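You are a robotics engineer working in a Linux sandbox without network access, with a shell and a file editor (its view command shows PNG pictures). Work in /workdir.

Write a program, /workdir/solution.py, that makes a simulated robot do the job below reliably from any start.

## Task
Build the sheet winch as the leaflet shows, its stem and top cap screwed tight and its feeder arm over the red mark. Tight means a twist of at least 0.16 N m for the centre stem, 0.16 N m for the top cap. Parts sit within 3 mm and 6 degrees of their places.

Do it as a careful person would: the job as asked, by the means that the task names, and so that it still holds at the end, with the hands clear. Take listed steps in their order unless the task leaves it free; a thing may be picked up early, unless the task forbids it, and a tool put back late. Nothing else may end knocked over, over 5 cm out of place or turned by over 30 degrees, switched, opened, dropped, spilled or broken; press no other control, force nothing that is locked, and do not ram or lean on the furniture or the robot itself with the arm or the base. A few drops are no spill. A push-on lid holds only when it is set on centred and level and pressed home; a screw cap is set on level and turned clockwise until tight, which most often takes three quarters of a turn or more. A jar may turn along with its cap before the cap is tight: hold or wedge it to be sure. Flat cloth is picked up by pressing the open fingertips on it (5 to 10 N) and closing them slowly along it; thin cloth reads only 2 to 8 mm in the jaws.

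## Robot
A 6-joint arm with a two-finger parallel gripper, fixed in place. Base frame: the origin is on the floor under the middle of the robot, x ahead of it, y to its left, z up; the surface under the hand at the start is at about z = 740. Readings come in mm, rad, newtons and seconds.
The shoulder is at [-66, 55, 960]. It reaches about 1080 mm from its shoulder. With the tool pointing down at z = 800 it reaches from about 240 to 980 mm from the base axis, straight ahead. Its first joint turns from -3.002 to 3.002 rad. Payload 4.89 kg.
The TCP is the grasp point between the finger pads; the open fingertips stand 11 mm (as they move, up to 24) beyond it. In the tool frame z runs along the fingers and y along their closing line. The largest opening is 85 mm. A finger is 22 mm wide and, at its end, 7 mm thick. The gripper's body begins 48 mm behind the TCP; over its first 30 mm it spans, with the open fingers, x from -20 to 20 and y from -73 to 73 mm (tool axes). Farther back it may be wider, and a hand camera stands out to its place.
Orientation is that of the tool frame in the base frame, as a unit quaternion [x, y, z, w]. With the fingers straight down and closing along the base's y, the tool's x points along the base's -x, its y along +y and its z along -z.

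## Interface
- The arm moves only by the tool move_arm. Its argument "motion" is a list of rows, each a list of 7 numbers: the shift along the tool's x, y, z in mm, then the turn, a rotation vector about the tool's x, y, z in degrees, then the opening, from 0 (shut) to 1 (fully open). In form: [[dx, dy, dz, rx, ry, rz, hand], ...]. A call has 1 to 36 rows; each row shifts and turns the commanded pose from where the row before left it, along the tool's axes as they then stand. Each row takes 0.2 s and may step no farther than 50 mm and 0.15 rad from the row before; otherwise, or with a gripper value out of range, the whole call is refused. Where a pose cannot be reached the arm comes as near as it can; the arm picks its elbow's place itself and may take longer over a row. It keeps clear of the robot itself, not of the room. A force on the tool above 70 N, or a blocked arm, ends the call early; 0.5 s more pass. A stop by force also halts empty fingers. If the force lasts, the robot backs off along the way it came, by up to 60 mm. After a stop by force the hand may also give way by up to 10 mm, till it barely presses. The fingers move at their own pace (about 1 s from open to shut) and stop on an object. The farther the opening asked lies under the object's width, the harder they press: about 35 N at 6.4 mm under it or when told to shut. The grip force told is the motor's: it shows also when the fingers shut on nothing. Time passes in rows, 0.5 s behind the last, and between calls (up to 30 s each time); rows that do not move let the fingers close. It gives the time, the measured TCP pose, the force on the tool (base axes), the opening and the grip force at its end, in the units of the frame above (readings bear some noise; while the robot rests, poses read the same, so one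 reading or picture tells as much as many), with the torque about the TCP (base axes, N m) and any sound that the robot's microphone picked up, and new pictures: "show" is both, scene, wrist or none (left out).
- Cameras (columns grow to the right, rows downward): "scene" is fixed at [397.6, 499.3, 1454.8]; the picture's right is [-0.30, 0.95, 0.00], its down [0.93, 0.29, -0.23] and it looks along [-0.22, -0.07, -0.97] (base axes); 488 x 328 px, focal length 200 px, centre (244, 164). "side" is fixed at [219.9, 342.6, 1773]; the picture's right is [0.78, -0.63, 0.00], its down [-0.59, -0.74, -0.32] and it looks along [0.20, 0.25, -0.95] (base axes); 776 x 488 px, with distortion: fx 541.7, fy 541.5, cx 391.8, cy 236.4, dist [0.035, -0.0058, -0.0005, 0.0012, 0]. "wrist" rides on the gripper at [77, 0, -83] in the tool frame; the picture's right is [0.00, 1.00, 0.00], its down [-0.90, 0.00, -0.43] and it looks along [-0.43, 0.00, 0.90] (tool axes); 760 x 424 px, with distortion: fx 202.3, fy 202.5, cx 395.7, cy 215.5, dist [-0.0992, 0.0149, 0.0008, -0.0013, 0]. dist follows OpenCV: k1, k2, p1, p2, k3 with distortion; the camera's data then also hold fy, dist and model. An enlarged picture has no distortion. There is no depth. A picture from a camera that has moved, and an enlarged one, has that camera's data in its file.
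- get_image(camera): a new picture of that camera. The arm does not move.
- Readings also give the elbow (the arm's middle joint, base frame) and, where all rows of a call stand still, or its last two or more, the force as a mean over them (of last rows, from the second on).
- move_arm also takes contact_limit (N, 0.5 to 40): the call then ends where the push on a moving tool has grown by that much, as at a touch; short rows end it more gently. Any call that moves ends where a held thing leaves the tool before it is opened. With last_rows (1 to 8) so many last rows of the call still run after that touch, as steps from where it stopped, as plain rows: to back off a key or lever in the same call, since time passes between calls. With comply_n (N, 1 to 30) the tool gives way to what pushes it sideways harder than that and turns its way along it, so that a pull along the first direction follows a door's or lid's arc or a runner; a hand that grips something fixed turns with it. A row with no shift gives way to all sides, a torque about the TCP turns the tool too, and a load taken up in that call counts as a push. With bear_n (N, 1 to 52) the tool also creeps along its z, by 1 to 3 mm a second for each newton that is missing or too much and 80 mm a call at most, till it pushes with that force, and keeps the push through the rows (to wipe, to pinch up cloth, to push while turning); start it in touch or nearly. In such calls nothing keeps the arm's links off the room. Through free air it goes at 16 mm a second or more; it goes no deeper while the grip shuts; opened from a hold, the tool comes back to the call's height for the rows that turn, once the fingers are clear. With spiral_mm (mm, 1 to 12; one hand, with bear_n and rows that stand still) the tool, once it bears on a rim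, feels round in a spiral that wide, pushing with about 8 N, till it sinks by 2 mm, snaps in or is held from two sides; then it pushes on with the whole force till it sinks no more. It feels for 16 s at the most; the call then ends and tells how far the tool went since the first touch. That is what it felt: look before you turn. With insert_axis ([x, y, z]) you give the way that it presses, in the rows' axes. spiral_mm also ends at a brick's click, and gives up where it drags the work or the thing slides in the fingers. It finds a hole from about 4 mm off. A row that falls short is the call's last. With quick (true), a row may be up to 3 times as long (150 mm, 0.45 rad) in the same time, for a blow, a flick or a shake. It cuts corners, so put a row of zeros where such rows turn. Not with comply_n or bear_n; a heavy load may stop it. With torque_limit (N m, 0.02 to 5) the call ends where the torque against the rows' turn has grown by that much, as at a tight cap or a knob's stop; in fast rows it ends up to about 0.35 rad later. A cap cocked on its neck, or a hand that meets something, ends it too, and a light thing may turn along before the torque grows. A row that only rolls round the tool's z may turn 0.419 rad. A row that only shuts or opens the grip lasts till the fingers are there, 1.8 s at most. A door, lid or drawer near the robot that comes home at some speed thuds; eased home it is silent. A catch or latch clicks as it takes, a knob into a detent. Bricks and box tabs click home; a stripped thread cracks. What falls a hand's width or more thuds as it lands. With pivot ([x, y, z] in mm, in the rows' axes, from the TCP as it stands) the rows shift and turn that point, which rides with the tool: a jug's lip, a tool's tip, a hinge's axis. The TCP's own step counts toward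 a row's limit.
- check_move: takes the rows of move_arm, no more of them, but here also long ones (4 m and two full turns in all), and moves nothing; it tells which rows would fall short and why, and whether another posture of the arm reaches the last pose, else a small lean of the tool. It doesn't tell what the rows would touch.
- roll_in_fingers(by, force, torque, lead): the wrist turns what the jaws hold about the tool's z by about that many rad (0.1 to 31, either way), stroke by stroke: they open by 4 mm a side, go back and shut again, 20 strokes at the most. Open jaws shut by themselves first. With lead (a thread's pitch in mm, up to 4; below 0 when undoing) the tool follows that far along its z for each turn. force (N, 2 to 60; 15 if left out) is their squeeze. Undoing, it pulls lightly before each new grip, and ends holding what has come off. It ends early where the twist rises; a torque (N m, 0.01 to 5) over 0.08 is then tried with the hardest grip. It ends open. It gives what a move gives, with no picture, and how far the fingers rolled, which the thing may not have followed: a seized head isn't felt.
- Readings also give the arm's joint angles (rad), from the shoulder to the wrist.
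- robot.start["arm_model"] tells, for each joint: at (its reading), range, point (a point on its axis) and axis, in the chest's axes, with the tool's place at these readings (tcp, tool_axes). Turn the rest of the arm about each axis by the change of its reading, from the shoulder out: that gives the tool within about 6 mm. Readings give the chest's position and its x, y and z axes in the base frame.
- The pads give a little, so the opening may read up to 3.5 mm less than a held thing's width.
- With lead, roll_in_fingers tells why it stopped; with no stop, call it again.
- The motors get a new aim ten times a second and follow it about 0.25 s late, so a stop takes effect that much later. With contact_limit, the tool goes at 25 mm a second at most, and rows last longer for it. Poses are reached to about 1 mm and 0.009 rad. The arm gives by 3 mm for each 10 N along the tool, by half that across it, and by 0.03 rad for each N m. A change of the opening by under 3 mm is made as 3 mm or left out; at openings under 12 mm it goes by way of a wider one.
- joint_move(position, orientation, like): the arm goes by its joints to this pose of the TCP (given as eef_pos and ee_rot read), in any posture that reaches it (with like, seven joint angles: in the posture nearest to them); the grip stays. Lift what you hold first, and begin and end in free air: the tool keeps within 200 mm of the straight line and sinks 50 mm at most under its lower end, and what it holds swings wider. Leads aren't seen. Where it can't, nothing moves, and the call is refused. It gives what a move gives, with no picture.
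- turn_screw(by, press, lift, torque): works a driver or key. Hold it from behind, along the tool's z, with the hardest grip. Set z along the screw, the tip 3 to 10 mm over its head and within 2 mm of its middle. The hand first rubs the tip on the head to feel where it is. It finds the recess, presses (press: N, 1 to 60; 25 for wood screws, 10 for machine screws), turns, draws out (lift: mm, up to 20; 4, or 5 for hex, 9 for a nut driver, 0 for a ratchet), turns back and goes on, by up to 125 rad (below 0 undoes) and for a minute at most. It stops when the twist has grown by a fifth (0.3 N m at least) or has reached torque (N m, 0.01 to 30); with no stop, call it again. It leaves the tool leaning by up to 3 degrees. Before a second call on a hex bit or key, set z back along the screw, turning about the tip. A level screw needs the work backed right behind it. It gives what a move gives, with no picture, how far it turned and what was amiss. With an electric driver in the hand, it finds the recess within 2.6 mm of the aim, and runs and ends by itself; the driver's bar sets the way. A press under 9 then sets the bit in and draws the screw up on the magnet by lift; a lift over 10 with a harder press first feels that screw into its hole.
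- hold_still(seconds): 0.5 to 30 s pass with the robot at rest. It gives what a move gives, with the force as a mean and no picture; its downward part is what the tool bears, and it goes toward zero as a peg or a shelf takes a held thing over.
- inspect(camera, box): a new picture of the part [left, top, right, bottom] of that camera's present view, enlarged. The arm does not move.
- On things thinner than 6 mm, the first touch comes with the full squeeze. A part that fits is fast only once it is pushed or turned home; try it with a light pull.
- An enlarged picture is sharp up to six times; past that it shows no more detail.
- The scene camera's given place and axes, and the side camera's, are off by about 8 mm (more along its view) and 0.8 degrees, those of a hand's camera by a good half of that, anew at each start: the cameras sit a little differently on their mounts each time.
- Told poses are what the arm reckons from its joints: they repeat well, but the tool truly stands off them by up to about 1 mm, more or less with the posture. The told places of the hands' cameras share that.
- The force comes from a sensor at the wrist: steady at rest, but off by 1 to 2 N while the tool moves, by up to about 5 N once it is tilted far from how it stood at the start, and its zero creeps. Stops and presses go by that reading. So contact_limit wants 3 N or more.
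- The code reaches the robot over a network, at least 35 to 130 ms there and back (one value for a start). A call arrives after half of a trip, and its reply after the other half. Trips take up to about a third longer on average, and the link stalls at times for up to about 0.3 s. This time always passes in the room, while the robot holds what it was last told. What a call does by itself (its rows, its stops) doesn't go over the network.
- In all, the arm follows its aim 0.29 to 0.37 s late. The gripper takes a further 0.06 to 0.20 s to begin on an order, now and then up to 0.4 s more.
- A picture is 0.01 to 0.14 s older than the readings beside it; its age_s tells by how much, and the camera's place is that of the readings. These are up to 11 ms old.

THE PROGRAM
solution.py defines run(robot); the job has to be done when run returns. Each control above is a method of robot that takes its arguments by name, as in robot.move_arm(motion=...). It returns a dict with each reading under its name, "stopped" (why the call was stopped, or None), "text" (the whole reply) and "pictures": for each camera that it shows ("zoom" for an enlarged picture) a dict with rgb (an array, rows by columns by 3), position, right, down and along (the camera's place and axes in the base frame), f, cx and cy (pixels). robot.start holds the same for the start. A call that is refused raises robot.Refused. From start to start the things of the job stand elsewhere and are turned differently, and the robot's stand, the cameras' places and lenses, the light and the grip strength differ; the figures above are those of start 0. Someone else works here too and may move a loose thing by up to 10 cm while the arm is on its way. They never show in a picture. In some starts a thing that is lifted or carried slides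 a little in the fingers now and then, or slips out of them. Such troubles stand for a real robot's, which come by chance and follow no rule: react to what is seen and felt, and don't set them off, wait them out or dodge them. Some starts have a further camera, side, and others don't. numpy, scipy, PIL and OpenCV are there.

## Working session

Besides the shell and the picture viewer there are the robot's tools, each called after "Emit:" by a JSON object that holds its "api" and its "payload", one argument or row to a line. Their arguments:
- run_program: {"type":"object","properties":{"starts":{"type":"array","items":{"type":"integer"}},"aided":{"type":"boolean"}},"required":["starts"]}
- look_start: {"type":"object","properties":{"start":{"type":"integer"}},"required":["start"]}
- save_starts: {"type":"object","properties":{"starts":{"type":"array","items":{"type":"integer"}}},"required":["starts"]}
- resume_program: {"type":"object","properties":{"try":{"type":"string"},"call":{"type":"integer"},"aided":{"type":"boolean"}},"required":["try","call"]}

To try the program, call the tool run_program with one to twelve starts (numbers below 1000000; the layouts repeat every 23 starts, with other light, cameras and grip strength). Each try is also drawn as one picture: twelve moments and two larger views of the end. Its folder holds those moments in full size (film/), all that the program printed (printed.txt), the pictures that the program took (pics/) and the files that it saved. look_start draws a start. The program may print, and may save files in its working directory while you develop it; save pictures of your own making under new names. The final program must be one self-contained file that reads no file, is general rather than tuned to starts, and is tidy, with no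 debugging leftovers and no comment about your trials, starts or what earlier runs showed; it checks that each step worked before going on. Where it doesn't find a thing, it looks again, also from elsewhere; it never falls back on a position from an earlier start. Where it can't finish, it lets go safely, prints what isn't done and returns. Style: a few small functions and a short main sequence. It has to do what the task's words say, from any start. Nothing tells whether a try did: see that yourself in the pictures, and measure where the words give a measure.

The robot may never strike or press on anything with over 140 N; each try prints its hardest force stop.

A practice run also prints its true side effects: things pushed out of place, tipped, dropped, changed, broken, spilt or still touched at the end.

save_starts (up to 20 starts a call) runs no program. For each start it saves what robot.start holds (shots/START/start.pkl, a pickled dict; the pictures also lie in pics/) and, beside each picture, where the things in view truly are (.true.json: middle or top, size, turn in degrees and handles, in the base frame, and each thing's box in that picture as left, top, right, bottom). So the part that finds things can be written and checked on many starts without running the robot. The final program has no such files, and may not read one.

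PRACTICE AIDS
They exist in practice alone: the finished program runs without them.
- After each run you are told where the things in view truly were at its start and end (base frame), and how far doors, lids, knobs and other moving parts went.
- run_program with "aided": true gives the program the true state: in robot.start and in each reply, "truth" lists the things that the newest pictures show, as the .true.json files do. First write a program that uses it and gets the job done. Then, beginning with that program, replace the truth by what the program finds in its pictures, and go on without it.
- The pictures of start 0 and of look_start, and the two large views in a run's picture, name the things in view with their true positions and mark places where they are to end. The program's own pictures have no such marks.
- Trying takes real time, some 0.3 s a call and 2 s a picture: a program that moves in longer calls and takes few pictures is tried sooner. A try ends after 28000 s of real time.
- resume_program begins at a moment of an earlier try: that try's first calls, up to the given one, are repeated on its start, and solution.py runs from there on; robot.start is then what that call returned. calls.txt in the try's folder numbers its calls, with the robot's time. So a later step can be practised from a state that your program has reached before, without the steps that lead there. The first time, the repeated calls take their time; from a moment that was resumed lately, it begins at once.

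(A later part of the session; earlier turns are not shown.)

```bash
cd /workdir; cat src/c_view.py src/d_parts.py
```

```text
# ---------------------------------------------------------------- pictures

def edge_field(rgb):
    """Per pixel: the edge direction as a doubled angle (two numbers), and the squared contrast."""
    smooth = cv2.GaussianBlur(rgb, (0, 0), 1.0)
    gx, gy = (cv2.Sobel(smooth, cv2.CV_32F, *order, scale=1 / 8) for order in ((1, 0), (0, 1)))
    xx, xy, yy = (cv2.transform(a * b, np.ones((1, 3))) for a, b in ((gx, gx), (gx, gy), (gy, gy)))
    return np.dstack([xx - yy, 2 * xy, xx + yy])


def doubled(vectors):
    x, y = np.moveaxis(unit(vectors), -1, 0)
    return np.stack([x * x - y * y, 2 * x * y], -1)


def sample(image, pixels):
    return cv2.remap(image, pixels.astype(np.float32), None, cv2.INTER_LINEAR, borderMode=cv2.BORDER_REPLICATE)


class View:
    """A wrist picture, with the camera's told pose and a correction (mount) to it."""

    def __init__(self, picture, mount, tool, target=None):
        axes = np.array([picture["right"], picture["down"], picture["along"]]).T
        self.told = pose(picture["position"], Rotation.from_matrix(axes).as_rotvec())
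        self.eye, self.mount, self.tool, self.target = self.told[:3, 3], mount, tool, target
        self.focal, self.centre = picture["f"], np.array([picture["cx"], picture["cy"]])
        self.bend = picture.get("dist")
        self.rgb = np.asarray(picture["rgb"], np.float32)
        self.smooth, self.edges = cv2.GaussianBlur(self.rgb, (0, 0), 1.0), edge_field(self.rgb)
        self.grain = max(np.sqrt(np.median(self.edges[..., 2])), 0.3)

    def project(self, points):
        camera = self.told @ pose(self.mount[:3], self.mount[3:])
        local = (points - camera[:3, 3]) @ camera[:3, :3]
        flat = np.clip(local[..., :2] / np.maximum(local[..., 2:], 1), -4, 4)
        if self.bend is not None:
            squared = (flat ** 2).sum(-1, keepdims=True)
            flat = flat * (1 + self.bend[0] * squared + self.bend[1] * squared ** 2)
        return self.centre + self.focal * flat

    def shows(self, points):
        column, row = np.moveaxis(self.project(points), -1, 0)
        return (2 < column) & (column < self.rgb.shape[1] - 3) & (2 < row) & (row < self.rgb.shape[0] - 3)

    def colours(self, points):
        return sample(self.smooth, self.project(points))


def grid(centre, half, cell):
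    """Points of a level square, rows along y and columns along x."""
    marks = np.arange(-half, half + cell / 2, cell)
    return np.dstack([*np.meshgrid(marks, marks), np.zeros((len(marks),) * 2)]) + centre


class Shape:
    """A turned part: its section as (radius, height) corners, and further edges as polylines."""

    def __init__(self, section, lines=()):
        self.section = np.array(section, float)
        self.radius, self.height = self.section.max(0)
        self.floor = self.section[:, 1].min()
        self.lines = [circle(*corner) for corner in self.section if corner[0]] + list(lines)
        rims = np.concatenate([line(a, b, 5) for a, b in zip(self.section, self.section[1:])])
        self.cloud = np.concatenate([circle(*rim) for rim in rims] + list(lines))
        self.solid = np.zeros((700, 400), np.uint8)
        cv2.fillPoly(self.solid, [np.int32(np.round(4 * (self.section - [0, self.floor - 1])))], 1)
        self.solid = cv2.erode(self.solid, np.ones((3, 3)))

    def edges(self, frame, eye):
        """The short edge pieces that an eye sees: their starts and ends, in the part's frame."""
        eye = carry(np.linalg.inv(frame), eye[None])[0]
        lines = list(self.lines)
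        for (r0, z0), (r1, z1) in zip(self.section, np.roll(self.section, -1, 0)):
            if r0 == r1 and z1 - z0 > 3 and np.hypot(*eye[:2]) > 2 * r0 > 0:
                for sign in (1, -1):
                    foot = r0 * heading(np.arctan2(eye[1], eye[0]) + sign * np.arccos(r0 / np.hypot(*eye[:2])))
                    lines.append(line(foot + z0 * UP, foot + z1 * UP))
        pieces = np.concatenate([np.stack([points[:-1], points[1:]], 1) for points in lines])
        middles = pieces.mean(1)
        rays = middles[:, None] + unit(eye - middles)[:, None] * np.geomspace(1, 120, 30)[:, None]
        rows = np.clip(4 * (rays[..., 2] - self.floor + 1), 0, 699).round().astype(int)
        columns = np.clip(4 * np.hypot(rays[..., 0], rays[..., 1]), 0, 399).round().astype(int)
        return pieces[~self.solid[rows, columns].any(1)]


def edge_offsets(view, ends, window):
    """For edge pieces in pixels: their normals, and how far along these the picture has an edge."""
    normals = unit(ends[:, 1] - ends[:, 0])[:, ::-1] * [1, -1]
    marks = np.linspace(-2, 2, 41) * window
    field = sample(view.edges, ends.mean(1)[:, None] + marks[:, None] * normals[:, None])
    contrast = np.sqrt(np.maximum((field[..., :2] * doubled(normals)[:, None]).sum(-1), 0))
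    inner = contrast[:, 1:-1]
    peaks = (inner >= contrast[:, :-2]) & (inner > contrast[:, 2:]) & (inner > 3 * view.grain)
    merit = peaks * np.sqrt(inner) * np.exp(-0.5 * (marks[1:-1] / window) ** 2)
    return normals, np.where(merit.max(1) > 0, marks[1:-1][merit.argmax(1)], 1e3)


def refine(shape, frame, views, doubt, windows=(2.0, 1.0, 1.0, 0.5, 0.5), axes=np.eye(3)):
    """Fits a shape's edges to pictures. Gives its pose and the share of its edges that were found.

    doubt says how far the pose may be off, along and about the axes; where it is 0, it stays.
    """
    basis = np.diag(doubt)[np.array(doubt) > 0]
    middle = carry(frame, np.array([shape.height / 2 * UP]))[0]

    def moved(state):
        change = state @ basis
        return pose(middle + axes @ change[:3], axes @ change[3:]) @ pose(-middle) @ frame

    state, found = np.zeros(len(basis)), []
    for window in windows:
        slopes, gaps, found = [np.eye(len(basis))], [-state], []
        frames = [moved(state + nudge) for nudge in 0.01 * np.eye(len(basis) + 1, len(basis), -1)]
        for view in views:
            pieces = shape.edges(frames[0], view.eye)
            shown = view.shows(carry(frames[0], pieces[:, 0]))
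            ends = np.array([view.project(carry(each, pieces)) for each in frames])
            scale = view.focal / np.linalg.norm(view.eye - middle)
            width = max(window * scale, 1.2)
            normals, offsets = edge_offsets(view, ends[0], width)
            offsets[~shown] = 1e3
            weights = (offsets < 1e3) / np.sqrt(1 + (2 * offsets / width) ** 2) / width
            slopes.append((((ends[1:] - ends[0]).mean(2) * normals).sum(-1) * weights).T / 0.01)
            gaps.append(offsets * weights)
            found.extend(abs(offsets) < max(0.3 * scale, 1.0))
        state = state + np.linalg.lstsq(np.concatenate(slopes), np.concatenate(gaps), rcond=None)[0]
    return moved(state), np.mean(found)


def correlate(image, points, weights, cell):
    """The weighted mean of an image over a level pattern of points, for every place of the pattern."""
    cells = np.round(points[:, :2] / cell).astype(int)
    size = abs(cells).max()
    kernel = np.zeros((2 * size + 1, 2 * size + 1), np.float32)
    np.add.at(kernel, tuple(cells.T[::-1] + size), weights / len(cells))
    return cv2.filter2D(image, -1, kernel, borderType=cv2.BORDER_CONSTANT)


def match(view, patterns, has_colour, half, cell):
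    """Where level patterns of (edge pieces, coloured spots) fit a picture: shifts and pattern numbers."""
    level = patterns[0][1][:, 2].mean()
    points = grid(view.eye + (view.target - view.eye) * (level - view.eye[2]) / (view.target - view.eye)[2], half, cell)
    rgb, shown = view.colours(points), view.shows(points)
    coloured = (has_colour(rgb) & shown).astype(np.float32)
    if coloured.sum() * cell ** 2 < 30:
        return []
    left, top, width, height = cv2.boundingRect(cv2.dilate(coloured.astype(np.uint8), np.ones((15, 15))))
    crop = np.s_[top:top + height, left:left + width]
    field = edge_field(rgb[crop])
    field = field[..., :2] / (field[..., 2:] + (3 * view.grain) ** 2) * shown[crop][..., None]
    fits = []
    for pieces, spots in patterns:
        across = -doubled((pieces[:, 1] - pieces[:, 0])[:, :2])
        edges = sum(correlate(field[..., k], pieces.mean(1), across[:, k], cell) for k in (0, 1))
        fits.append(edges * correlate(coloured[crop], spots, 1.0, cell) ** 2)
    best, which = np.max(fits, 0), np.argmax(fits, 0)
    peaks = np.argwhere((best == cv2.dilate(best, np.ones((11, 11)))) & (best > 0.2))
    peaks = sorted(map(tuple, peaks), key=lambda peak: -best[peak])[:6]
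    return [(points[crop][peak] * [1, 1, 0], which[peak]) for peak in peaks]


# ---------------------------------------------------------------- the parts

# Against the white base plate: the least and the most of log(red / green), log(blue / green) and log(green).
COLOURS = {
    "steel": [(-0.11, -0.1, -1.0), (0.07, 0.14, 1.0)],
    "grey": [(-0.11, -0.1, -2.5), (0.07, 0.14, 1.0)],
    "black": [(-0.11, -0.1, -2.5), (0.07, 0.15, -0.8)],
    "white": [(-0.11, -0.1, -0.3), (0.07, 0.14, 1.0)],
    "brass": [(0.0, -1.4, -1.6), (0.55, -0.45, 1.0)],
    "wood": [(0.12, -0.52, -1.8), (0.45, -0.2, 0.3)],
    "red": [(0.5, -0.45, -1.6), (1.4, 0.25, 1.0)],
    "table": [(-0.33, 0.1, -1.5), (-0.11, 0.33, 0.3)],
    "blue": [(-0.75, 0.35, -1.5), (-0.28, 0.85, 0.5)],
}


def is_colour(name, white, rgb):
    glare = np.clip((rgb.min(-1, keepdims=True) - 200) / 50, 0, 1)
    shade = np.log((rgb + 1) / (white + glare * (white[1] - white)))
    return cv2.inRange(cv2.transform(shade, np.array([[1.0, -1, 0], [0, -1, 1], [0, 1, 0]])), *COLOURS[name]) > 0


class Kind(Shape):
    """A kind of part. The fingertips take it at height grip, where it is width wide.

    rests lists how it may lie on the table, the usual way first: its tilt in degrees and
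    how high it stands off the table. face is the radius at which its top shows its colour.
    """

    def __init__(self, name, section, colour, face, width, grip, rests=((0, 0), (90, 0)), lines=(), arm=()):
        super().__init__(section, [*lines, *arm])
        self.name, self.colour, self.width, self.grip, self.keyed = name, colour, width, grip, bool(arm)
        self.face, self.waist = circle(face, self.height), (grip if self.height > 100 else 0, self.height)
        if arm:
            self.face = np.concatenate([self.face[::2], (arm[0] + arm[1]) / 2])
        self.rests = []
        for tilt, lift in rests:
            turn = pose(turn=[0, np.radians(tilt), 0]) @ pose(-self.height / 2 * UP)
            self.rests.append(raised(turn, TABLE + lift - carry(turn, self.cloud)[:, 2].min()))

    def middle(self, frame):
        return frame[:3, 3] + self.height / 2 * frame[:3, 2]

    def spots(self, frame):
        """Points that show the part's colour from above."""
        return carry(frame, self.face if frame[2, 2] > 0.7 else line(2 * UP, (self.height - 2) * UP))

    def pattern(self, frame):
        """The edges near the part's coloured spots as they look from above, and those spots."""
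        pieces, spots = carry(frame, self.edges(frame, 5000 * UP)), self.spots(frame)
        near = 3.5 if frame[2, 2] > 0.99 else 15
        return pieces[abs(pieces[:, 0, 2] - spots[:, 2].mean()) < near], spots


def ring(hole, mouth, outside, height):
    corners = [(hole, 0), (outside, 0), (outside, height), (mouth, height)]
    return corners + [(hole, height - (mouth - hole))] * (mouth > hole)


DISC = Shape([(0, -15), (54.9, -15), (54.9, 0), (7.8, 0), (7.8, 12.7), (0, 12.7)],
             [circle(6.73, 0, (side, 0)) for side in (-29.54, 29.54)])
BOLTS_AND_HOLES = np.array([(62, 62, 0), (62, -62, 0), (-62, 62, 0), (-62, -62, 0), (29.5, 0, 0), (-29.5, 0, 0)])
PIN = Kind("gear pin", [(0, 0), (4.85, 0), (6.05, 1.1), (6.05, 27.9), (4.85, 29), (0, 29)], "steel", 3, 12, 14)
GEAR = Kind("gear", ring(6.55, 7.3, 12.25, 14), "brass", 9.8, 28.5, 2.5)
STEM = Kind("centre stem", [(9.2, 0), (13.2, 0), (13.2, 20), (23.9, 20), (23.9, 25.8), (13.2, 25.8), (13.2, 118.8),
                            (11.5, 118.8), (11.5, 126), (9.2, 126)], "brass", 10.4, 26.4, 52, [(96.2, 0), (0, 0)])
SHAFT = Kind("main shaft", [(0, 0), (8.5, 0), (8.5, 115.3), (11.4, 115.3), (11.4, 126.3), (10.65, 127), (0, 127)],
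             "grey", 5, 22.8, 116, [(0, 4), (88.6, 0)])
WASHER = Kind("drum washer", ring(14.15, 15, 23.5, 4), "white", 19, 47, 0.5, [(0, 14), (0, 0)])
BEARING = Kind("bearing", ring(14.85, 14.85, 18.85, 20), "black", 16.8, 37.7, 5)
SPACER = Kind("red spacer", ring(14.1, 14.9, 18.2, 12), "red", 16.5, 36.4, 2)
DRUM = Kind("drum", [(40, 0), (52.1, 0), (52.1, 19), (28.1, 47), (28.1, 87), (20.1, 87), (20.1, 109.2), (19.05, 110),
                     (14.5, 110), (14.5, 70)], "steel", 16.8, 40, 90, [(0, 0), (109.5, 0)])
LOWER_JAW = Kind("lower jaw", [(20.65, 0), (35.05, 0), (35.05, 6.1), (21.7, 9), (20.65, 8)], "black", 28, 70, 1)
STRIPPER = Kind("stripper ring", ring(20.6, 21.4, 25.6, 6), "brass", 23.5, 51.6, 1)
UPPER_JAW = Kind("upper jaw", [(20.7, 0), (35.1, 3), (35.1, 9), (34.15, 10), (21.6, 10), (20.7, 9)], "blue", 28, 70, 2)
FEEDER = Kind("feeder arm", ring(14.1, 14.95, 23.65, 7.5), "steel", 19, 47.3, 0, [(-19, 0), (0, 24)],
              arm=[line((24, side, 7.5), (43, side, 7.5), 0.6) for side in (6.65, -6.65)]
              + [line((43, -6.65, 7.5), (43, 6.65, 7.5), 0.6)])
CAP = Kind("top cap", ring(12.65, 13.45, 22.1, 19), "steel", 17.5, 44, 4, lines=[circle(14.95, 19), circle(20.15, 19)])

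# The leaflet's steps: each part's seat, along the line of the pin holes and above the base's disc.
STEPS = [(PIN, 29.54, -10), (PIN, -29.54, -10), (GEAR, 29.54, 0), (GEAR, -29.54, 0), (STEM, 0, 0), (SHAFT, 0, 13),
         (WASHER, 0, 26), (BEARING, 0, 30), (SPACER, 0, 50), (BEARING, 0, 62), (DRUM, 0, 1), (LOWER_JAW, 0, 88),
         (STRIPPER, 0, 97), (UPPER_JAW, 0, 103), (FEEDER, 0, 113), (CAP, 0, 120.5)]
```

```bash
cd /workdir; cat src/e_bench.py src/f_plan.py
```

```text
# ---------------------------------------------------------------- what is on the bench

class Bench:
    """What is known of the bench: the base, the fixed things, the loose parts and the fitted ones."""

    def __init__(self, base, white):
        self.base, self.white = base, white
        self.loose, self.fitted = [], []
        self.outline, self.leaflet, self.blocks = None, None, np.zeros((0, 3))

    def seat(self, step):
        kind, offset, height = STEPS[step]
        return self.base @ pose([offset, 0, height], -np.pi / 2 * UP)

    def cloud(self, but=None):
        """Points over everything on the bench, but for one part and a block that it lies on."""
        blocks = self.blocks
        if but is not None and but[2, 3] > TABLE + 12:
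            blocks = blocks[np.hypot(*(blocks - but[:3, 3]).T[:2]) > 36]
        clouds = [blocks, carry(self.base, DISC.cloud), carry(self.base, grid(-15 * UP, 80, 4).reshape(-1, 3))]
        clouds += [carry(frame, kind.cloud) for kind, frame in self.loose + self.fitted if frame is not but]
        if self.leaflet is not None:
            sheet = grid(np.array([0, 210, 0]), 210, 8).reshape(-1, 3)
            clouds.append(carry(self.leaflet, sheet[sheet[:, 1] < 290]))
        return np.concatenate(clouds)

    def entry(self, kind, seat):
        """How far above its seat a part is just clear of what it goes on."""
        cloud = np.concatenate([carry(frame, part.cloud) for part, frame in [(DISC, self.base)] + self.fitted])
        return cloud[np.hypot(*(cloud - seat[:3, 3]).T[:2]) < kind.radius, 2].max() - seat[2, 3] + 4

    def map_fixed_things(self, views):
        """Finds the table's outline, the wooden blocks and the leaning leaflet."""
        points = carry(self.base, grid(-10 * UP, 660, 3))
        shown, colours = np.array([view.shows(points) for view in views]), [view.colours(points) for view in views]
        table, wood, paper = (np.array([is_colour(name, self.white, rgb) for rgb in colours]) & shown
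                              for name in ("table", "wood", "white"))
        self.outline = cv2.convexHull(np.float32(points[largest_patch(table.any(0))][:, :2]))
        blocks = cv2.morphologyEx(np.uint8(wood.sum(0) > 0.6 * shown.sum(0)), cv2.MORPH_OPEN, np.ones((4, 4)))
        self.blocks = np.concatenate([points[blocks > 0] + lift * UP for lift in (-6, 2, 10)])
        sheet = points[largest_patch(paper.any(0) & (np.hypot(*(points - self.base[:3, 3]).T[:2]).T > 125))]
        if len(sheet) > 3500:
            self.leaflet = leaning_sheet(sheet, self.base)

    def on_table(self, point, margin=0):
        return cv2.pointPolygonTest(self.outline, point[:2].tolist(), True) > margin

    def behind_leaflet(self, point, eye):
        if self.leaflet is None:
            return False
        point, eye = carry(np.linalg.inv(self.leaflet), np.array([point, eye]))
        crossing = eye + (point - eye) * eye[2] / (eye[2] - point[2])
        return point[2] < 5 and abs(crossing[0]) < 215 and crossing[1] > 0

    def score(self, kind, frame, view):
        """Fits a part near a pose. Gives how well edges and colour agree, and the fitted pose."""
        swing = 0.08 * (frame[2, 2] < 0.999)
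        fits = [refine(kind, frame @ pose(slide * UP), [view], [2, 2, 2, swing, swing, 2 * swing],
                       (4, 3, 2, 1, 1, 0.5) if swing else (2, 1, 1, 0.5))
                for slide in ((0, -6, 6, -12, 12) if frame[2, 2] < 0.7 else (0,))]
        frame, share = max(fits, key=lambda fit: fit[1])
        return share * self.colour_share(kind, frame, view) ** 2, frame

    def colour_share(self, kind, frame, view):
        spots = kind.spots(frame)
        return np.mean(is_colour(kind.colour, self.white, view.colours(spots[None]))[0] & view.shows(spots))

    def sightings(self, kind, views, rests):
        """Every likely pose of a kind of part in the pictures, as (score, kind, pose)."""
        found = []
        for rest in rests:
            turns = [pose(turn=angle * UP) @ rest
                     for angle in np.radians(range(0, 360, 6 if kind.keyed or rest[2, 2] < 0.999 else 360))]
            patterns = [kind.pattern(turn) for turn in turns]
            cell = 1.25 if len(turns) == 1 or kind.radius < 10 else 2
            for view in views:
                for shift, which in match(view, patterns, lambda rgb: is_colour(kind.colour, self.white, rgb), 330, cell):
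                    frame = pose(shift) @ turns[which]
                    if self.on_table(kind.middle(frame)) and not self.behind_leaflet(kind.spots(frame).mean(0), view.eye):
                        score, frame = self.score(kind, frame, view)
                        found.append((score, kind, frame))
        return found

    def is_free(self, kind, frame):
        """Whether a part can lie there: not where another one is, nor at a bolt or a hole of the base."""
        if kind in (PIN, GEAR) and np.hypot(*(carry(self.base, BOLTS_AND_HOLES) - kind.middle(frame)).T[:2]).min() < 10:
            return False
        return not any(overlap((kind, frame), part) for part in self.loose + self.fitted)

    def search(self, kinds, views, every_way=False):
        """Adds the best sightings of these kinds to the loose parts. Gives the kinds that are still missing."""
        found = [sighting for kind in set(kinds)
                 for sighting in self.sightings(kind, views, kind.rests if every_way else kind.rests[:1])
                 if sighting[0] > 0.3 and self.is_free(*sighting[1:])]
        places, best = [], {}
        for score, *part in sorted(found, key=lambda sighting: -sighting[0]):
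            if not any(overlap(part, place) for place in places):
                places.append(part)
            best.setdefault((part[0], [overlap(part, place) for place in places].index(True)), (score, tuple(part)))
        scores = np.array([[best.get((kind, place), [0])[0] for place in range(len(places))] for kind in kinds], ndmin=2)
        missing = list(kinds)
        for row, place in zip(*linear_sum_assignment(scores, maximize=True)):
            if scores[row, place]:
                missing.remove(kinds[row])
                self.loose.append(best[kinds[row], place][1])
        return missing

    def refresh(self, view):
        """Brings the loose parts in a picture up to date, and looks in it for those that have gone."""
        known, self.loose, gone = self.loose, [], []
        for kind, frame in known:
            if np.hypot(*(kind.middle(frame) - view.target)[:2]) < 110 and view.shows(kind.spots(frame)).all():
                score, frame = self.score(kind, frame, view)
                if score < 0.25:
                    gone.append(kind)
                    continue
            self.loose.append((kind, frame))
        self.search(gone, [view])


def overlap(first, second):
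    return np.hypot(*(first[0].middle(first[1]) - second[0].middle(second[1]))[:2]) < max(first[0].radius, second[0].radius)


def largest_patch(mask):
    _, labels, sizes, _ = cv2.connectedComponentsWithStats(cv2.morphologyEx(np.uint8(mask), cv2.MORPH_CLOSE, np.ones((3, 3))))
    return labels == 1 + np.argmax([*sizes[1:, 4], 0])


def leaning_sheet(points, base):
    """The leaflet's pose, from its outline on the table: origin in the middle of its lower edge, y up the sheet."""
    def front(angle):
        depth = points @ heading(angle)
        return points[depth < np.percentile(depth, 1) + 10]

    away = np.arctan2(*(points.mean(0) - base[:3, 3])[1::-1])
    angle = max(away + np.radians(np.arange(-50, 50, 0.5)), key=lambda each: len(front(each)))
    turn = pose(turn=(angle - np.pi / 2) * UP)
    edge = carry(np.linalg.inv(turn), front(angle))
    middle = [np.percentile(edge[:, 0], [1, 99]).mean(), np.percentile(edge[:, 1], 10), TABLE]
    return turn @ pose(middle, [np.radians(72), 0, 0])


# ---------------------------------------------------------------- planning

def balls(tools, opening):
    """Balls that fill the hand and the forearm at these tool poses: middles and radii, 18 for the pads first."""
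    side, tip = opening / 2, tip_depth(opening)
    finger = [(x, side + 3.6, tip - back, 3.6) for x in (-7.5, 0, 7.5) for back in (3.6, 10, 17)]
    finger += [(sign * x, side + out, tip - back, radius) for sign in (1, -1)
               for x, out, back, radius in ((6, 6, 28, 6.5), (11, 9, 43, 8), (6, 24, 51, 9))]
    finger += [(0, side / 2 + 43, tip - 68, 14), (0, 58, -78, 16), (0, 25, -68, 21)]
    hand = np.array([(x, sign * y, z, radius) for x, y, z, radius in finger for sign in (1, -1)]
                    + [(0, 0, -68, 21), (0, 0, -105, 42), (0, 0, -145, 45), (0, 0, -190, 48), (0, 0, -242, 62),
                       (77, 0, -88, 24), (55, 0, -105, 18)])
    wrist, link, across = linkage(tools)
    end = wrist - 100 * link - 134 * across
    inward = unit([60, 0, 960] - end)
    bend = np.arccos(np.clip(stretch(tools) / 817, 0, 1))[..., None]
    forearm = np.cos(bend) * inward + np.sin(bend) * unit(UP - inward[..., 2:] * inward)
    arm = np.stack([end + 134 * across, end + 67 * across, end, end + 90 * forearm, end + 180 * forearm], -2)
    return np.concatenate([carry(tools, hand[:, :3]), arm], -2), np.r_[hand[:, 3], 58, 50, 58, 48, 48]


def room(tools, opening, cloud):
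    """For each tool pose: the gap between the pads and the cloud, and that of the rest to the cloud or the table."""
    middles, radii = balls(tools, opening)
    tree = cKDTree(cloud, balanced_tree=False)
    gaps = np.stack([tree.query(middles[..., k, :], distance_upper_bound=radius + 20)[0] - radius
                     for k, radius in enumerate(radii)], -1).clip(max=20)
    return gaps[..., :18].min(-1), np.minimum(gaps, middles[..., 2] - radii - TABLE)[..., 18:].min(-1)


def lifted(tools, heights):
    return np.array([raised(tools, height) for height in heights])


def grasp_options(kind, frame, leans):
    """Tool poses that pinch a part with the pads level and just clear of the table, and how good each pinch is."""
    tip = tip_depth(kind.width)
    spins = np.array([pose(turn=np.radians(angle) * UP) for angle in range(0, 360, 5 if kind.keyed else 10)])
    tools, merits = [], []
    for lean in leans:
        offset = np.clip(lean / 3, -7, 7)
        pinch = pose(turn=[0, np.radians(180 + lean), 0]) @ pose([offset, 0, -tip])
        for slide in (0, 2, 4, -3, -6) if kind is not STEM else (0, 12, 24, -10):
            height = kind.grip + slide + (11 - abs(offset)) * abs(np.sin(np.radians(lean)))
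            tools.extend(frame @ spins @ raised(pinch, height))
            merits.extend([-0.4 * abs(lean) - 10 * (lean > 40) - 6 * abs(slide) / np.sqrt(kind.height)] * len(spins))
    tools = np.array(tools)
    corners = np.array([(x, y * (kind.width / 2 + 3), tip) for x in (-11, 11) for y in (-1, 1)])
    tools[:, 2, 3] += np.maximum(TABLE + 0.8 - carry(tools, corners)[..., 2].min(1), 0)
    x, _, z = carry(np.linalg.inv(tools) @ frame, np.arange(*kind.waist, 0.5)[:, None] * UP).T
    touch = 0.5 * ((abs(x) < 10.5) & (z < tip - 0.2) & (z > tip - 36)).sum(0)
    good = (touch >= 2.5) & (tools[:, 2, 2] < -0.6) & (abs(tools[:, 2, 1]) < 0.25) & reachable(lifted(tools, (0, 45))).all(0)
    return tools[good], (merits + np.minimum(touch, 8) - 20 * abs(tools[:, 2, 1]))[good]


def ranked_grasps(bench, kind, frame, leans):
    """The grasps of a part that leave room for the hand, best first, as (tool pose, opening)."""
    tools, merits = grasp_options(kind, frame, leans)
    others, ranked = bench.cloud(but=frame), []
    for margin in (14, 7) if len(tools) else ():
        opening = min(kind.width + margin, 85)
        pads, rest = room(lifted(tools, (0, 4, 30, 70, 120)), opening, others)
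        fits = (pads[0] > 0) & (rest.min(0) > 3) & (np.minimum(*room(tools, opening, carry(frame, kind.cloud))) > 0.5)
        worth = merits + 0.5 * margin + 3 * np.minimum(pads[1:].min(0), 7) + 0.6 * np.minimum(rest.min(0), 20)
        worth = worth - abs(roll(tools))
        ranked += [(worth[k], tools[k], opening) for k in np.flatnonzero(fits)]
    return [grasp[1:] for grasp in sorted(ranked, key=lambda grasp: -grasp[0])]


def plan_seating(bench, kind, seat, grasp, present_roll):
    """How a held part is best turned on its seat, and how far above it the hand has to let go; or None."""
    entry = bench.entry(kind, seat)
    frames = np.array([seat @ pose(turn=np.radians(angle) * UP) for angle in range(0, 360, 360 if kind.keyed else 15)])
    frames = frames[reachable(lifted(frames @ grasp, (0, entry + 20))).all(0)]
    if not len(frames):
        return None
    lifts = np.arange(0, entry + 20, 3)
    pads, rest = room(lifted(frames @ grasp, lifts), min(kind.width + 8, 85), bench.cloud())
    free = np.minimum.accumulate(((pads > -0.5) & (rest > 3))[::-1])[::-1]
    lowest, each = np.minimum((~free).sum(0), len(lifts) - 3), np.arange(len(frames))
    worth = (2 * np.minimum(pads[lowest + 2, each], 8) + 0.3 * np.minimum(rest[lowest, each], 20) - lifts[lowest]
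             - abs(roll(frames @ grasp) - present_roll) - 5 * (abs(roll(frames @ grasp)) > 2.6))
    best = worth.argmax()
    return (frames[best], lifts[lowest[best]]) if lifts[lowest[best]] < entry - 9 else None


def plan_grasp(bench, kind, frame, seat):
    """The best grasp from which the part can go on its seat; or None."""
    leans = (0, 10, -10, 20, -20, 30, -30) if frame[2, 2] > 0.7 else (45, -45, 49, -49, 52, -52)
    for tool, opening in ranked_grasps(bench, kind, frame, leans)[:40]:
        if plan_seating(bench, kind, seat, np.linalg.inv(frame) @ tool, roll(tool)):
            return tool, opening
    return None


def plan_laying(bench, kind, frame, grasp, seat):
    """A free place where a held part can be put down as it lay before, and taken again for its seat."""
    rest = min(kind.rests, key=lambda each: abs(each[2, 2] - frame[2, 2]) + 0.001 * each[2, 3])
    cloud = bench.cloud()
    spots = carry(bench.base, grid(-22 * UP, 280, 20).reshape(-1, 3))
    gaps = cKDTree(cloud[:, :2]).query(spots[:, :2])[0]
    spots = spots[np.argsort(np.hypot(*(spots - bench.base[:3, 3]).T[:2]) / 20 - np.minimum(gaps, 110))]
    for spot in spots[:12]:
        for angle in np.radians(range(0, 360, 30)):
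            place = pose(spot * [1, 1, 0], angle * UP) @ rest
            tool = place @ grasp
            if (reachable(lifted(tool, (0, 45))).all() and tool[2, 2] < -0.55
                    and min(room(tool, kind.width + 8, cloud)) > 5 and plan_grasp(bench, kind, place, seat)):
                return place
    raise Trouble(f"there is no free place to put the {kind.name} down")
```

```bash
cd /workdir; cat src/g_look.py src/h_work.py; cat dev/dbg.py dev/mk.sh dev/off.py dev/show.py
```

```text
# ---------------------------------------------------------------- getting about and looking

CLEAR_HEIGHT = 920.0
SURVEY_HEIGHT = 1060.0


def travel(arm, bench, goal):
    """Goes up, across above all the parts, and down to the goal."""
    def top(tool, extra):
        middles, radii = balls(tool, arm.opening)
        lowest = (middles[:, 2] - radii).min()
        if arm.load:
            lowest = min(lowest, carry(tool @ np.linalg.inv(arm.load.grasp), arm.load.kind.cloud)[:, 2].min())
        return at_height(tool, tool[2, 3] + max(CLEAR_HEIGHT + extra - lowest, 0))

    for extra in (0, 50, 100):
        first, last = top(arm.aim, extra), top(goal, extra)
        if room(np.array(path(first, last)), arm.opening, bench.cloud())[1].min() > 12:
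            break
    arm.go(first, first, last, last, goal)


def find_disc(view, half, cell):
    """The middle of the base's brass disc in a picture; or None."""
    rim, daylight = circle(DISC.radius, TABLE + 22), np.array([185, 180, 170], np.float32)
    pattern = np.stack([rim[:-1], rim[1:]], 1), circle(45, TABLE + 22)
    for shift, _ in match(view, [pattern], lambda rgb: is_colour("brass", daylight, rgb), half, cell):
        return shift + (TABLE + 22) * UP
    return None


def find_base(arm):
    """Looks about for the base. Gives its rough pose, with the red mark toward -y."""
    arm.go(at_height(arm.aim, max(arm.aim[2, 3], SURVEY_HEIGHT)))
    start = arm.aim[:3, 3]
    for swing in (0, -0.6, 0.6, -1.2, 1.2):
        spot = carry(pose(turn=swing * UP), start[None])[0]
        arm.go(tool_pose(spot, -UP, 0))
        middle = find_disc(arm.look(spot * [1.25, 1.25, 0] + TABLE * UP, 500), 500, 2)
        if middle is None:
            continue
        arm.go(tool_pose([*middle[:2], SURVEY_HEIGHT], -UP, 0))
        view = arm.look(middle, 120)
        middle = find_disc(view, 120, 1)
        if middle is not None:
            angles = np.radians(np.arange(360))
            colours = view.colours(middle - 15 * UP + heading(angles)[:, None] * np.c_[[62, 66, 70]]).mean(1) + 1
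            redness = np.log(colours[:, 0] / colours[:, 1])
            marked = redness > np.median(redness) + 0.35
            if marked.sum() > 3:
                return pose(middle, (np.arctan2(*heading(angles[marked]).sum(0)[1::-1]) + np.pi / 2) * UP)
    raise Trouble("the winch's base was not found")


def calibrate(arm, base):
    """Views the base from several sides, and works out how the camera sits and where the base truly is."""
    views, marks = [], circle(45, 0)[::8]
    for aside, height, angle in ((-150, 1000, 0), (150, 1000, 0), (0, 980, 2.1), (0, 830, 2.1), (0, 830, 0),
                                 (0, 830, -2.1), (0, 980, -2.1), (0, 980, 0)):
        arm.go(tool_pose([*carry(base, np.array([[aside, 0, 0]]))[0, :2], height], -UP, angle))
        view = arm.look(base[:3, 3], 70)
        middle = find_disc(view, 90, 1)
        if middle is not None:
            views.append((view, pose(middle - base[:3, 3]) @ base))
    if len(views) < 5:
        raise Trouble("the winch's base could not be measured")

    def base_at(state):
        return pose([*state[6:8], base[2, 3]], state[8] * UP)

    def misfit(state):
        arm.mount[:] = state[:6]
        errors = [view.project(carry(base_at(state), marks)) - pixels for (view, _), pixels in zip(views, seen)]
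        return np.r_[np.ravel(errors), state[:6] / [5, 5, 5, 0.01, 0.01, 0.01]]

    state = np.r_[arm.mount, base[:2, 3], np.arctan2(base[1, 0], base[0, 0])]
    for _ in range(2):
        seen = [view.project(carry(refine(DISC, frame, [view], [2, 2, 8, 0, 0, 0.05], (3, 2, 2, 1, 1, 0.5, 0.5))[0], marks))
                for view, frame in views]
        state = least_squares(misfit, state, x_scale="jac", loss="soft_l1").x
        arm.mount[:] = state[:6]
        views = [(view, base_at(state)) for view, _ in views]
    plate = [view.colours(carry(frame, circle(70, -15))[None])[0] for view, frame in views]
    return Bench(base_at(state), np.median(np.concatenate(plate), 0))


def survey(arm, bench, kinds, shift=(0, 0, 0)):
    """Pictures the whole bench from above and finds these parts on it."""
    views = []
    for along in (475, 285, 95, -95, -285, -475):
        spot, near, far = carry(bench.base, np.array([[along - 77, 20, 0], [along, -130, -15], [along, 170, -15]]) + shift)
        travel(arm, bench, facing([*spot[:2], SURVEY_HEIGHT], bench.base[:3, 0]))
        views += [arm.look(near, 175), arm.look(far, 175)]
    bench.loose = []
    bench.map_fixed_things(views)
    bench.search(bench.search(kinds, views), views, every_way=True)


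def locate(arm, bench, step):
    """The pose of a part for this step, fresh from a picture of it and its neighbours."""
    kind = STEPS[step][0]
    for shift in (None, (0, 0, 0), (95, 70, 0), (-50, -90, 0)):
        if shift:
            survey(arm, bench, [later[0] for later in STEPS[step:]], shift)
        for _ in range(2):
            frames = [frame for other, frame in bench.loose if other is kind]
            if not frames:
                break
            middle = kind.middle(frames[0])
            far = np.hypot(middle[0] - 60, middle[1]) > 760
            travel(arm, bench, tool_pose([*middle[:2], middle[2] + 210], -UP, 1.5 * far))
            bench.refresh(arm.look(middle, 125))
            for other, frame in bench.loose:
                if other is kind and np.linalg.norm(kind.middle(frame) - middle) < 50:
                    return frame
    raise Trouble(f"the {kind.name} was not found")


# ---------------------------------------------------------------- handling the parts

SQUEEZE = 12.0
TWIST = {STEM: 0.28, CAP: 0.22}


class Load:
    """A held part: its kind, the pose that it was taken from, and the tool's pose in its frame."""

    def __init__(self, kind, origin, grasp):
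        self.kind, self.origin, self.grasp = kind, origin, grasp


def pick(arm, bench, kind, frame, tool, opening):
    """Takes a part with the planned grasp and lifts it."""
    arm.opening = opening
    travel(arm, bench, raised(tool, 40))
    view = arm.look(kind.spots(frame).mean(0), max(kind.radius, 65 * (frame[2, 2] < 0.7)) + 25)
    score, seen = bench.score(kind, frame, view)
    if score < 0.15 or np.linalg.norm(kind.middle(seen) - kind.middle(frame)) > 6:
        raise Trouble(f"the {kind.name} is not where it was")
    shift = pose(((seen - frame) @ np.linalg.inv(frame) @ tool)[:3, 3] * [1, 1, 0])
    tool = shift @ tool
    arm.settle(raised(tool, 25), 20 * UP)
    if arm.feel(-25 * UP, step=5):
        if arm.tool[2, 3] > tool[2, 3] + 4:
            raise Trouble(f"the fingers met something above the {kind.name}")
        arm.go(raised(arm.aim, 2))
    arm.grip(kind.width - SQUEEZE)
    if abs(arm.width - kind.width) > 3.5:
        arm.grip(opening)
        raise Trouble(f"the fingers did not close on the {kind.name}")
    bench.loose = [part for part in bench.loose if part[1] is not frame]
    arm.load = Load(kind, frame, np.linalg.inv(shift @ frame) @ arm.tool)
    arm.go(raised(arm.aim, 35), step=12)


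def regard(arm):
    """Measures in a picture how the held part sits in the fingers."""
    kind = arm.load.kind
    if not arm.holds():
        raise Trouble(f"the {kind.name} slipped out of the fingers")
    frame, pinch = arm.tool @ np.linalg.inv(arm.load.grasp), arm.tool @ pose((tip_depth(kind.width) - 4) * UP)
    view = arm.look(kind.middle(frame), max(kind.radius, kind.height / 2) + 15)
    starts = [pose(-slide * UP) @ pinch @ pose(turn=[0, pitch, 0]) @ np.linalg.inv(pinch) @ frame
              for slide in (0, 4, 8) for pitch in (0, -0.08, 0.08, -0.2, 0.2)]
    fits = [refine(kind, start, [view], [2, 0.3, 2, 0.005, 0.05, 0.1 * kind.keyed], axes=arm.tool[:3, :3]) for start in starts]
    frame, share = max(fits, key=lambda fit: fit[1] + 0.02 * (fit is fits[0]))
    if share > 0.2:
        arm.load.grasp = np.linalg.inv(frame) @ arm.tool


def release(arm):
    arm.grip(arm.load.kind.width + 8)
    arm.load = None


def lay_down(arm, bench, seat):
    """Puts the held part down on a free place."""
    kind, grasp = arm.load.kind, arm.load.grasp
    place = plan_laying(bench, kind, arm.load.origin, grasp, seat)
    travel(arm, bench, raised(place @ grasp, 25))
    arm.feel(-35 * UP)
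    release(arm)
    bench.loose.append((kind, place))


def set_on(arm, bench, seat):
    """Lowers the held part onto its seat, as far as the hand can follow it, and lets go."""
    kind = arm.load.kind
    entry, slack = bench.entry(kind, seat), 7.5 if kind in TWIST else 2.5
    frame, lift = plan_seating(bench, kind, seat, arm.load.grasp, roll(arm.aim)) or (None, 0)
    for aside in [np.zeros(3)] * 2 + list(1.3 * heading(np.radians([0, 120, 240, 60, 180, 300]))):
        if frame is None:
            break
        travel(arm, bench, raised(frame @ arm.load.grasp, entry + 15))
        regard(arm)
        frame, lift = plan_seating(bench, kind, seat, arm.load.grasp, roll(arm.aim)) or (None, 0)
        if frame is None:
            break
        tool = pose(aside) @ frame @ arm.load.grasp
        if np.linalg.norm(step_between(arm.aim, tool)[1]) > 0.15:
            travel(arm, bench, raised(tool, entry + 15))
        arm.settle(raised(tool, entry), np.linalg.inv(arm.load.grasp)[:3, 3])
        arm.feel((lift - entry - 2 * (lift == 0)) * UP, force=6, step=3)
        if not arm.holds():
            raise Trouble(f"the {kind.name} slipped out of the fingers")
        if arm.tool[2, 3] < tool[2, 3] + lift + slack:
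            return release(arm)
        arm.go(raised(tool, entry + 15), step=15)
    raise Trouble(f"the {kind.name} would not go on")


def screw(arm, bench, kind, seat):
    """Takes a threaded part from above and turns it tight."""
    height = (100 if kind is STEM else 9) + tip_depth(kind.width)
    tool = tool_pose(seat[:3, 3] + height * UP, -UP, 0)
    arm.opening = kind.width + 14
    travel(arm, bench, raised(tool, 45))
    arm.settle(raised(tool, 40), 20 * UP)
    if arm.feel(-40 * UP, step=5):
        raise Trouble(f"the fingers met the {kind.name}")
    for _ in range(4):
        stopped = arm.read(arm.robot.roll_in_fingers(by=20, force=20, torque=TWIST[kind], lead=1.5)) or ""
        arm.aim, arm.opening = arm.tool, min(arm.width, 85)
        if "torque asked" in stopped:
            return
    raise Trouble(f"the {kind.name} did not turn tight")


def check(arm, bench, kind, seat):
    """Looks at the seat from above and from aside. Gives how well a part fits there, and its pose."""
    middle = kind.spots(seat).mean(0)
    above = tool_pose([*middle[:2], CLEAR_HEIGHT + 30], -UP, np.clip(roll(arm.aim), -2.5, 2.5))
    views = []
    for aside in (-77, 50):
        travel(arm, bench, above @ pose([aside, 0, 0]))
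        views.append(arm.look(middle, kind.radius + 25))
    fits = [refine(kind, raised(seat, lift), views, [1, 1, 2, 0.02, 0.02, 0.2 * kind.keyed]) for lift in (0, 4, 8)]
    frame, share = max(fits, key=lambda fit: fit[1])
    return share * bench.colour_share(kind, frame, views[1]), frame


def fit_part(arm, bench, step):
    """Fetches the part of a step and fits it."""
    kind, seat = STEPS[step][0], bench.seat(step)
    frame = locate(arm, bench, step)
    plan = plan_grasp(bench, kind, frame, seat)
    if plan is None:
        grasps = ranked_grasps(bench, kind, frame, (-60, -75, -90, -105, -120) if frame[2, 2] < 0.7 else (0, -15, -30))
        if not grasps:
            raise Trouble(f"the hand can't get at the {kind.name}")
        pick(arm, bench, kind, frame, *grasps[0])
        raise Trouble(f"the {kind.name} has to be turned round first")
    pick(arm, bench, kind, frame, *plan)
    set_on(arm, bench, seat)
    if kind in TWIST:
        screw(arm, bench, kind, seat)
    score, frame = check(arm, bench, kind, seat)
    if score < 0.12 or abs(frame[2, 3] - seat[2, 3]) > 3.5:
        raise Trouble(f"the {kind.name} is not on its seat")
    bench.fitted.append((kind, seat))


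def run(robot):
    arm = Arm(robot)
    bench = calibrate(arm, find_base(arm))
    survey(arm, bench, [step[0] for step in STEPS])
    for step in range(len(STEPS)):
        for _ in range(5):
            try:
                if arm.load and arm.holds():
                    lay_down(arm, bench, bench.seat(step))
                elif arm.load:
                    release(arm)
                fit_part(arm, bench, step)
                break
            except Trouble as trouble:
                print(trouble)
                if "not found" in str(trouble):
                    return
        else:
            return


# ======== debug harness
import time, pickle, functools, traceback
np.set_printoptions(suppress=True,precision=1,linewidth=220)
class DBG: t=0; truth={}; log=[]; tag=''; n=0; t0=time.time(); pics=0
def say(*a): print(f'[{DBG.t:5.0f} {time.time()-DBG.t0:5.0f}]',*a,flush=True)
TN={'gear':'winch gear','bearing':'roller bearing','red spacer':'bearing spacer','drum':'ribbed drum'}
def tr(kind,F):
    m=carry(F,np.array([[10.3,0,-7]]))[0] if kind is FEEDER else kind.middle(F)
    L=[t for t in DBG.truth.get('last',[]) if t['name']==TN.get(kind.name,kind.name)]
    if not L: return ''
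    t=min(L,key=lambda t:np.linalg.norm(m-t['centre'])); return f"true-est {np.array(t['centre'])-m} tilt {t['tilt']} yaw {t['yaw']} z {t['foot_top_z']}"
_read=Arm.read
def _r(self,reply):
    DBG.t=reply['time']; DBG.reply=reply; s=_read(self,reply)
    snd=[l for l in reply['text'].split('\n') if 'sound' in l or 'heard' in l]
    if s or snd: say('    stop:',(s or '').replace('the force on the tool changed by as much as was asked; the commanded pose now lies on the row\'s line, as far along as the tool got','touch')[:160],'F',self.force,'T',reply['wrist_torque'],'z',round(self.tool[2,3],1),'w',self.width,snd or '')
    return s
Arm.read=_r
_vi=View.__init__
def _i(self,picture,*a):
    _vi(self,picture,*a); self.pic={k:(cv2.imencode('.jpg',v[...,::-1],[1,97])[1] if k=='rgb' else v) for k,v in picture.items()}
View.__init__=_i
_look=Arm.look
def _l(self,point,span):
    v=_look(self,point,span); DBG.log.append(dict(tag=DBG.tag,t=DBG.t,pic=v.pic,tool=v.tool,target=np.array(point),mount=self.mount.copy(),truth=DBG.truth.get('last'))); DBG.view=v; return v
Arm.look=_l
class Spy:
    def __init__(s,r): s.r=r; s.start=r.start; s.Refused=r.Refused
    def __getattr__(s,k):
        f=getattr(s.r,k)
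        def g(**a):
            o=f(**a)
            if k=='inspect': DBG.truth['last']=o.get('truth') or []
            if k=='roll_in_fingers': say('    roll:',o['text'][o['text'].find('fingers rolled'):].replace('\n',' | '))
            return o
        return g
def wrap(name,after=None):
    f=globals()[name]
    def g(*a,**k):
        old=DBG.tag; DBG.tag=name
        try: r=f(*a,**k)
        finally: DBG.tag=old
        if after: after(r,*a,**k)
        return r
    globals()[name]=g
def lean(G): return round(float(np.degrees(np.arctan2(G[2,0],-G[2,2]))),1)
def note(kind,F): DBG.log[-1].setdefault('items',[]).append((kind.name,F))
wrap('find_base',lambda r,arm:say('base',r[:3,3]))
def _c(b,arm,base): DBG.bench=b; DBG.log[-1]['bench']=(b.base,b.white); say('calibrated',b.base[:3,3],round(np.degrees(np.arctan2(b.base[1,0],b.base[0,0])),2),arm.mount[:3],np.degrees(arm.mount[3:]).round(2).tolist())
wrap('calibrate',_c)
def _s(r,arm,b,kinds,*a):
    L=[k for k in kinds]
    for k,F in b.loose: L.remove(k); note(k,F)
    say('survey missing',[k.name for k in L],'leaflet',b.leaflet is not None)
wrap('survey',_s)
def _lo(F,arm,b,step): k=STEPS[step][0]; say(f'== {step} {k.name} at',k.middle(F),'tilt',round(np.degrees(np.arccos(min(F[2,2],1)))),tr(k,F)); [note(k,F) for k,F in b.loose]
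wrap('locate',_lo)
wrap('pick',lambda r,arm,b,k,F,tool,op:(say('  picked lean',lean(arm.load.grasp),'open',op,'w',arm.width,'roll',round(float(roll(tool)),2),'grasp',arm.load.grasp[:3,3],'score %.2f'%DBG.score[0],tr(k,DBG.score[1])),note(k,DBG.score[1])))
_sc=Bench.score
def _score(self,*a): DBG.score=_sc(self,*a); return DBG.score
Bench.score=_score
_rf=refine
def refine(*a,**k): r=_rf(*a,**k); DBG.shares.append(r[1]); return r
DBG.shares=[]
_regard=regard
def regard(arm):
    G0=arm.load.grasp; k=arm.load.kind; DBG.tag='regard'; _regard(arm); G=arm.load.grasp
    F=arm.tool@np.linalg.inv(G); note(k,F); d=np.linalg.inv(G)[:3,3]-np.linalg.inv(G0)[:3,3]
    say('  in hand: moved',d,'lean',lean(G),'share %.2f/%.2f'%(DBG.shares[-15],max(DBG.shares[-15:])),tr(k,F))
wrap('release',lambda r,arm:say('  released z',round(arm.tool[2,3],1),'F',arm.force))
_T=Trouble.__init__
def _ti(self,m): _T(self,m); say('!! TROUBLE',m)
Trouble.__init__=_ti
wrap('lay_down',lambda r,*a:say('  laid down'))
wrap('screw')
def _ck(r,arm,b,k,seat):
    d=np.linalg.inv(seat)@r[1]; note(k,r[1]); say('  check %.2f'%r[0],d[:3,3],np.degrees(Rotation.from_matrix(d[:3,:3]).as_rotvec()),tr(k,seat))
wrap('check',_ck)
_run=run
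def run(robot):
    DBG.t0=time.time()
    try: _run(Spy(robot))
    except BaseException: traceback.print_exc(); print(traceback.format_exc()[-1500:])
    print('\n'*3+'.'*1500); say('end',len(DBG.bench.fitted)); pickle.dump(DBG.log,open('log.pkl','wb'))
cd /workdir; cat src/[a-y]_*.py dev/dbg.py $@ > solution.py; python -m py_compile solution.py && wc -l solution.py
import sys, glob, pickle, json, time
for f in sorted(glob.glob('/workdir/src/[a-y]_*.py')): exec(compile(open(f).read(), f, 'exec'))
np.set_printoptions(suppress=True,precision=2,linewidth=220)
from PIL import Image
def overlay(view, items, crop=None, scale=1):
    im=np.clip(view.rgb,0,255).astype(np.uint8).copy()
    im=cv2.resize(im,None,fx=scale,fy=scale,interpolation=cv2.INTER_CUBIC)
    for shape,frame in items:
        for e in view.project(carry(frame,shape.edges(frame,view.eye)).mean(1)):
            cv2.circle(im,tuple(np.int32(((e+.5)*scale-.5)*16)),10,(0,255,0),-1,cv2.LINE_AA,4)
    if crop is not None:
        c=((view.project(np.array([crop[0]]))[0]+.5)*scale).astype(int); r=int(crop[1]*scale*view.focal/np.linalg.norm(view.eye-crop[0]))
        im=cv2.getRectSubPix(im,(2*r,2*r),tuple(map(float,c))); im=cv2.resize(im,(crop[2],crop[2]),interpolation=cv2.INTER_AREA)
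    return im
def sheet(ims,cols,name='/tmp/m1.png'):
    h=max(i.shape[0] for i in ims); w=max(i.shape[1] for i in ims); rows=-(-len(ims)//cols)
    out=np.zeros((rows*h,cols*w,3),np.uint8)
    for k,i in enumerate(ims): out[k//cols*h:k//cols*h+i.shape[0],k%cols*w:k%cols*w+i.shape[1]]=i
    Image.fromarray(out).save(name)
def label(im,t):
    im=np.ascontiguousarray(im); cv2.putText(im,t,(3,14),0,.45,(0,0,0),3); cv2.putText(im,t,(3,14),0,.45,(255,255,0),1); return im
def truths(n):
    T={}
    for f in glob.glob(f'/workdir/shots/{n}/pics/*.true.json'):
        for t in json.load(open(f))['things']: T[(t['name'],tuple(t['centre']))]=t
    return list(T.values())
def mkview(pic,tool,mount):
    p=dict(pic); p['rgb']=cv2.imdecode(p['rgb'],1); return View(p,mount,tool)
def load(n,tags=None):
    L=pickle.load(open(f'/workdir/data/s{n}.pkl','rb')); D={}; mount=np.zeros(6)
    try: mount[:]=pickle.load(open(f'/workdir/data/cal{n}.pkl','rb'))[1]
    except Exception: pass
    for tag,pic,tool,extra in L:
        if pic is None: D[tag]=extra
        elif tags is None or tag in tags:
            v=mkview(pic,tool,mount); v.extra=extra; v.target=carry(D['frame'],np.array([[*extra,-15.]]))[0] if tag=='survey' else np.array(extra['centre'],float) if tag=='part' else D['frame'][:3,3] if 'frame' in D else None; D.setdefault(tag,[]).append(v)
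    D['mount']=mount
    return D

NAME={'gear pin':PIN,'winch gear':GEAR,'centre stem':STEM,'main shaft':SHAFT,'drum washer':WASHER,'roller bearing':BEARING,'bearing spacer':SPACER,'ribbed drum':DRUM,'lower jaw':LOWER_JAW,'stripper ring':STRIPPER,'upper jaw':UPPER_JAW,'feeder arm':FEEDER,'top cap':CAP}
def tmid(kind,F): return carry(F,np.array([[10.3,0,-7]]))[0] if kind is FEEDER else kind.middle(F)
def bench_of(n):
    D=load(n,['survey','cal']); B=pickle.load(open(f'/workdir/data/cal{n}.pkl','rb'))[0]
    white=np.median(np.concatenate([v.colours(carry(B,circle(70,-15))[None])[0] for v in D['cal'][:3]]),0)
    return Bench(B,white),D
BY={k.name:k for k in NAME.values()}
def runlog(name):
    L=pickle.load(open(glob.glob(f'/workdir/runs/{name}*/log.pkl')[0],'rb'))
    return L
def vw(e):
    p=dict(e['pic']); p['rgb']=cv2.imdecode(p['rgb'],1)[...,::-1]; return View(p,e['mount'],e['tool'],e['target'])
def runbench(L):
    B,w=[e['bench'] for e in L if 'bench' in e][0]; return Bench(B,w)
# show.py run t0 t1 [tag] [cols] [scale]
exec(open('dev/off.py').read())
L=runlog(sys.argv[1]); t0,t1=map(float,sys.argv[2:4]); tag=sys.argv[4] if len(sys.argv)>4 else ''
cols=int(sys.argv[5]) if len(sys.argv)>5 else 2; sc=float(sys.argv[6]) if len(sys.argv)>6 else 1
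ims=[label(cv2.resize(overlay(vw(e),[(BY[k],F) for k,F in e.get('items',[])]),None,fx=sc,fy=sc,interpolation=cv2.INTER_AREA),f"{i} {e['tag']} {e['t']:.0f}") for i,e in enumerate(L) if t0<=e['t']<=t1 and tag in e['tag']]
sheet(ims,cols); print(len(ims))
```

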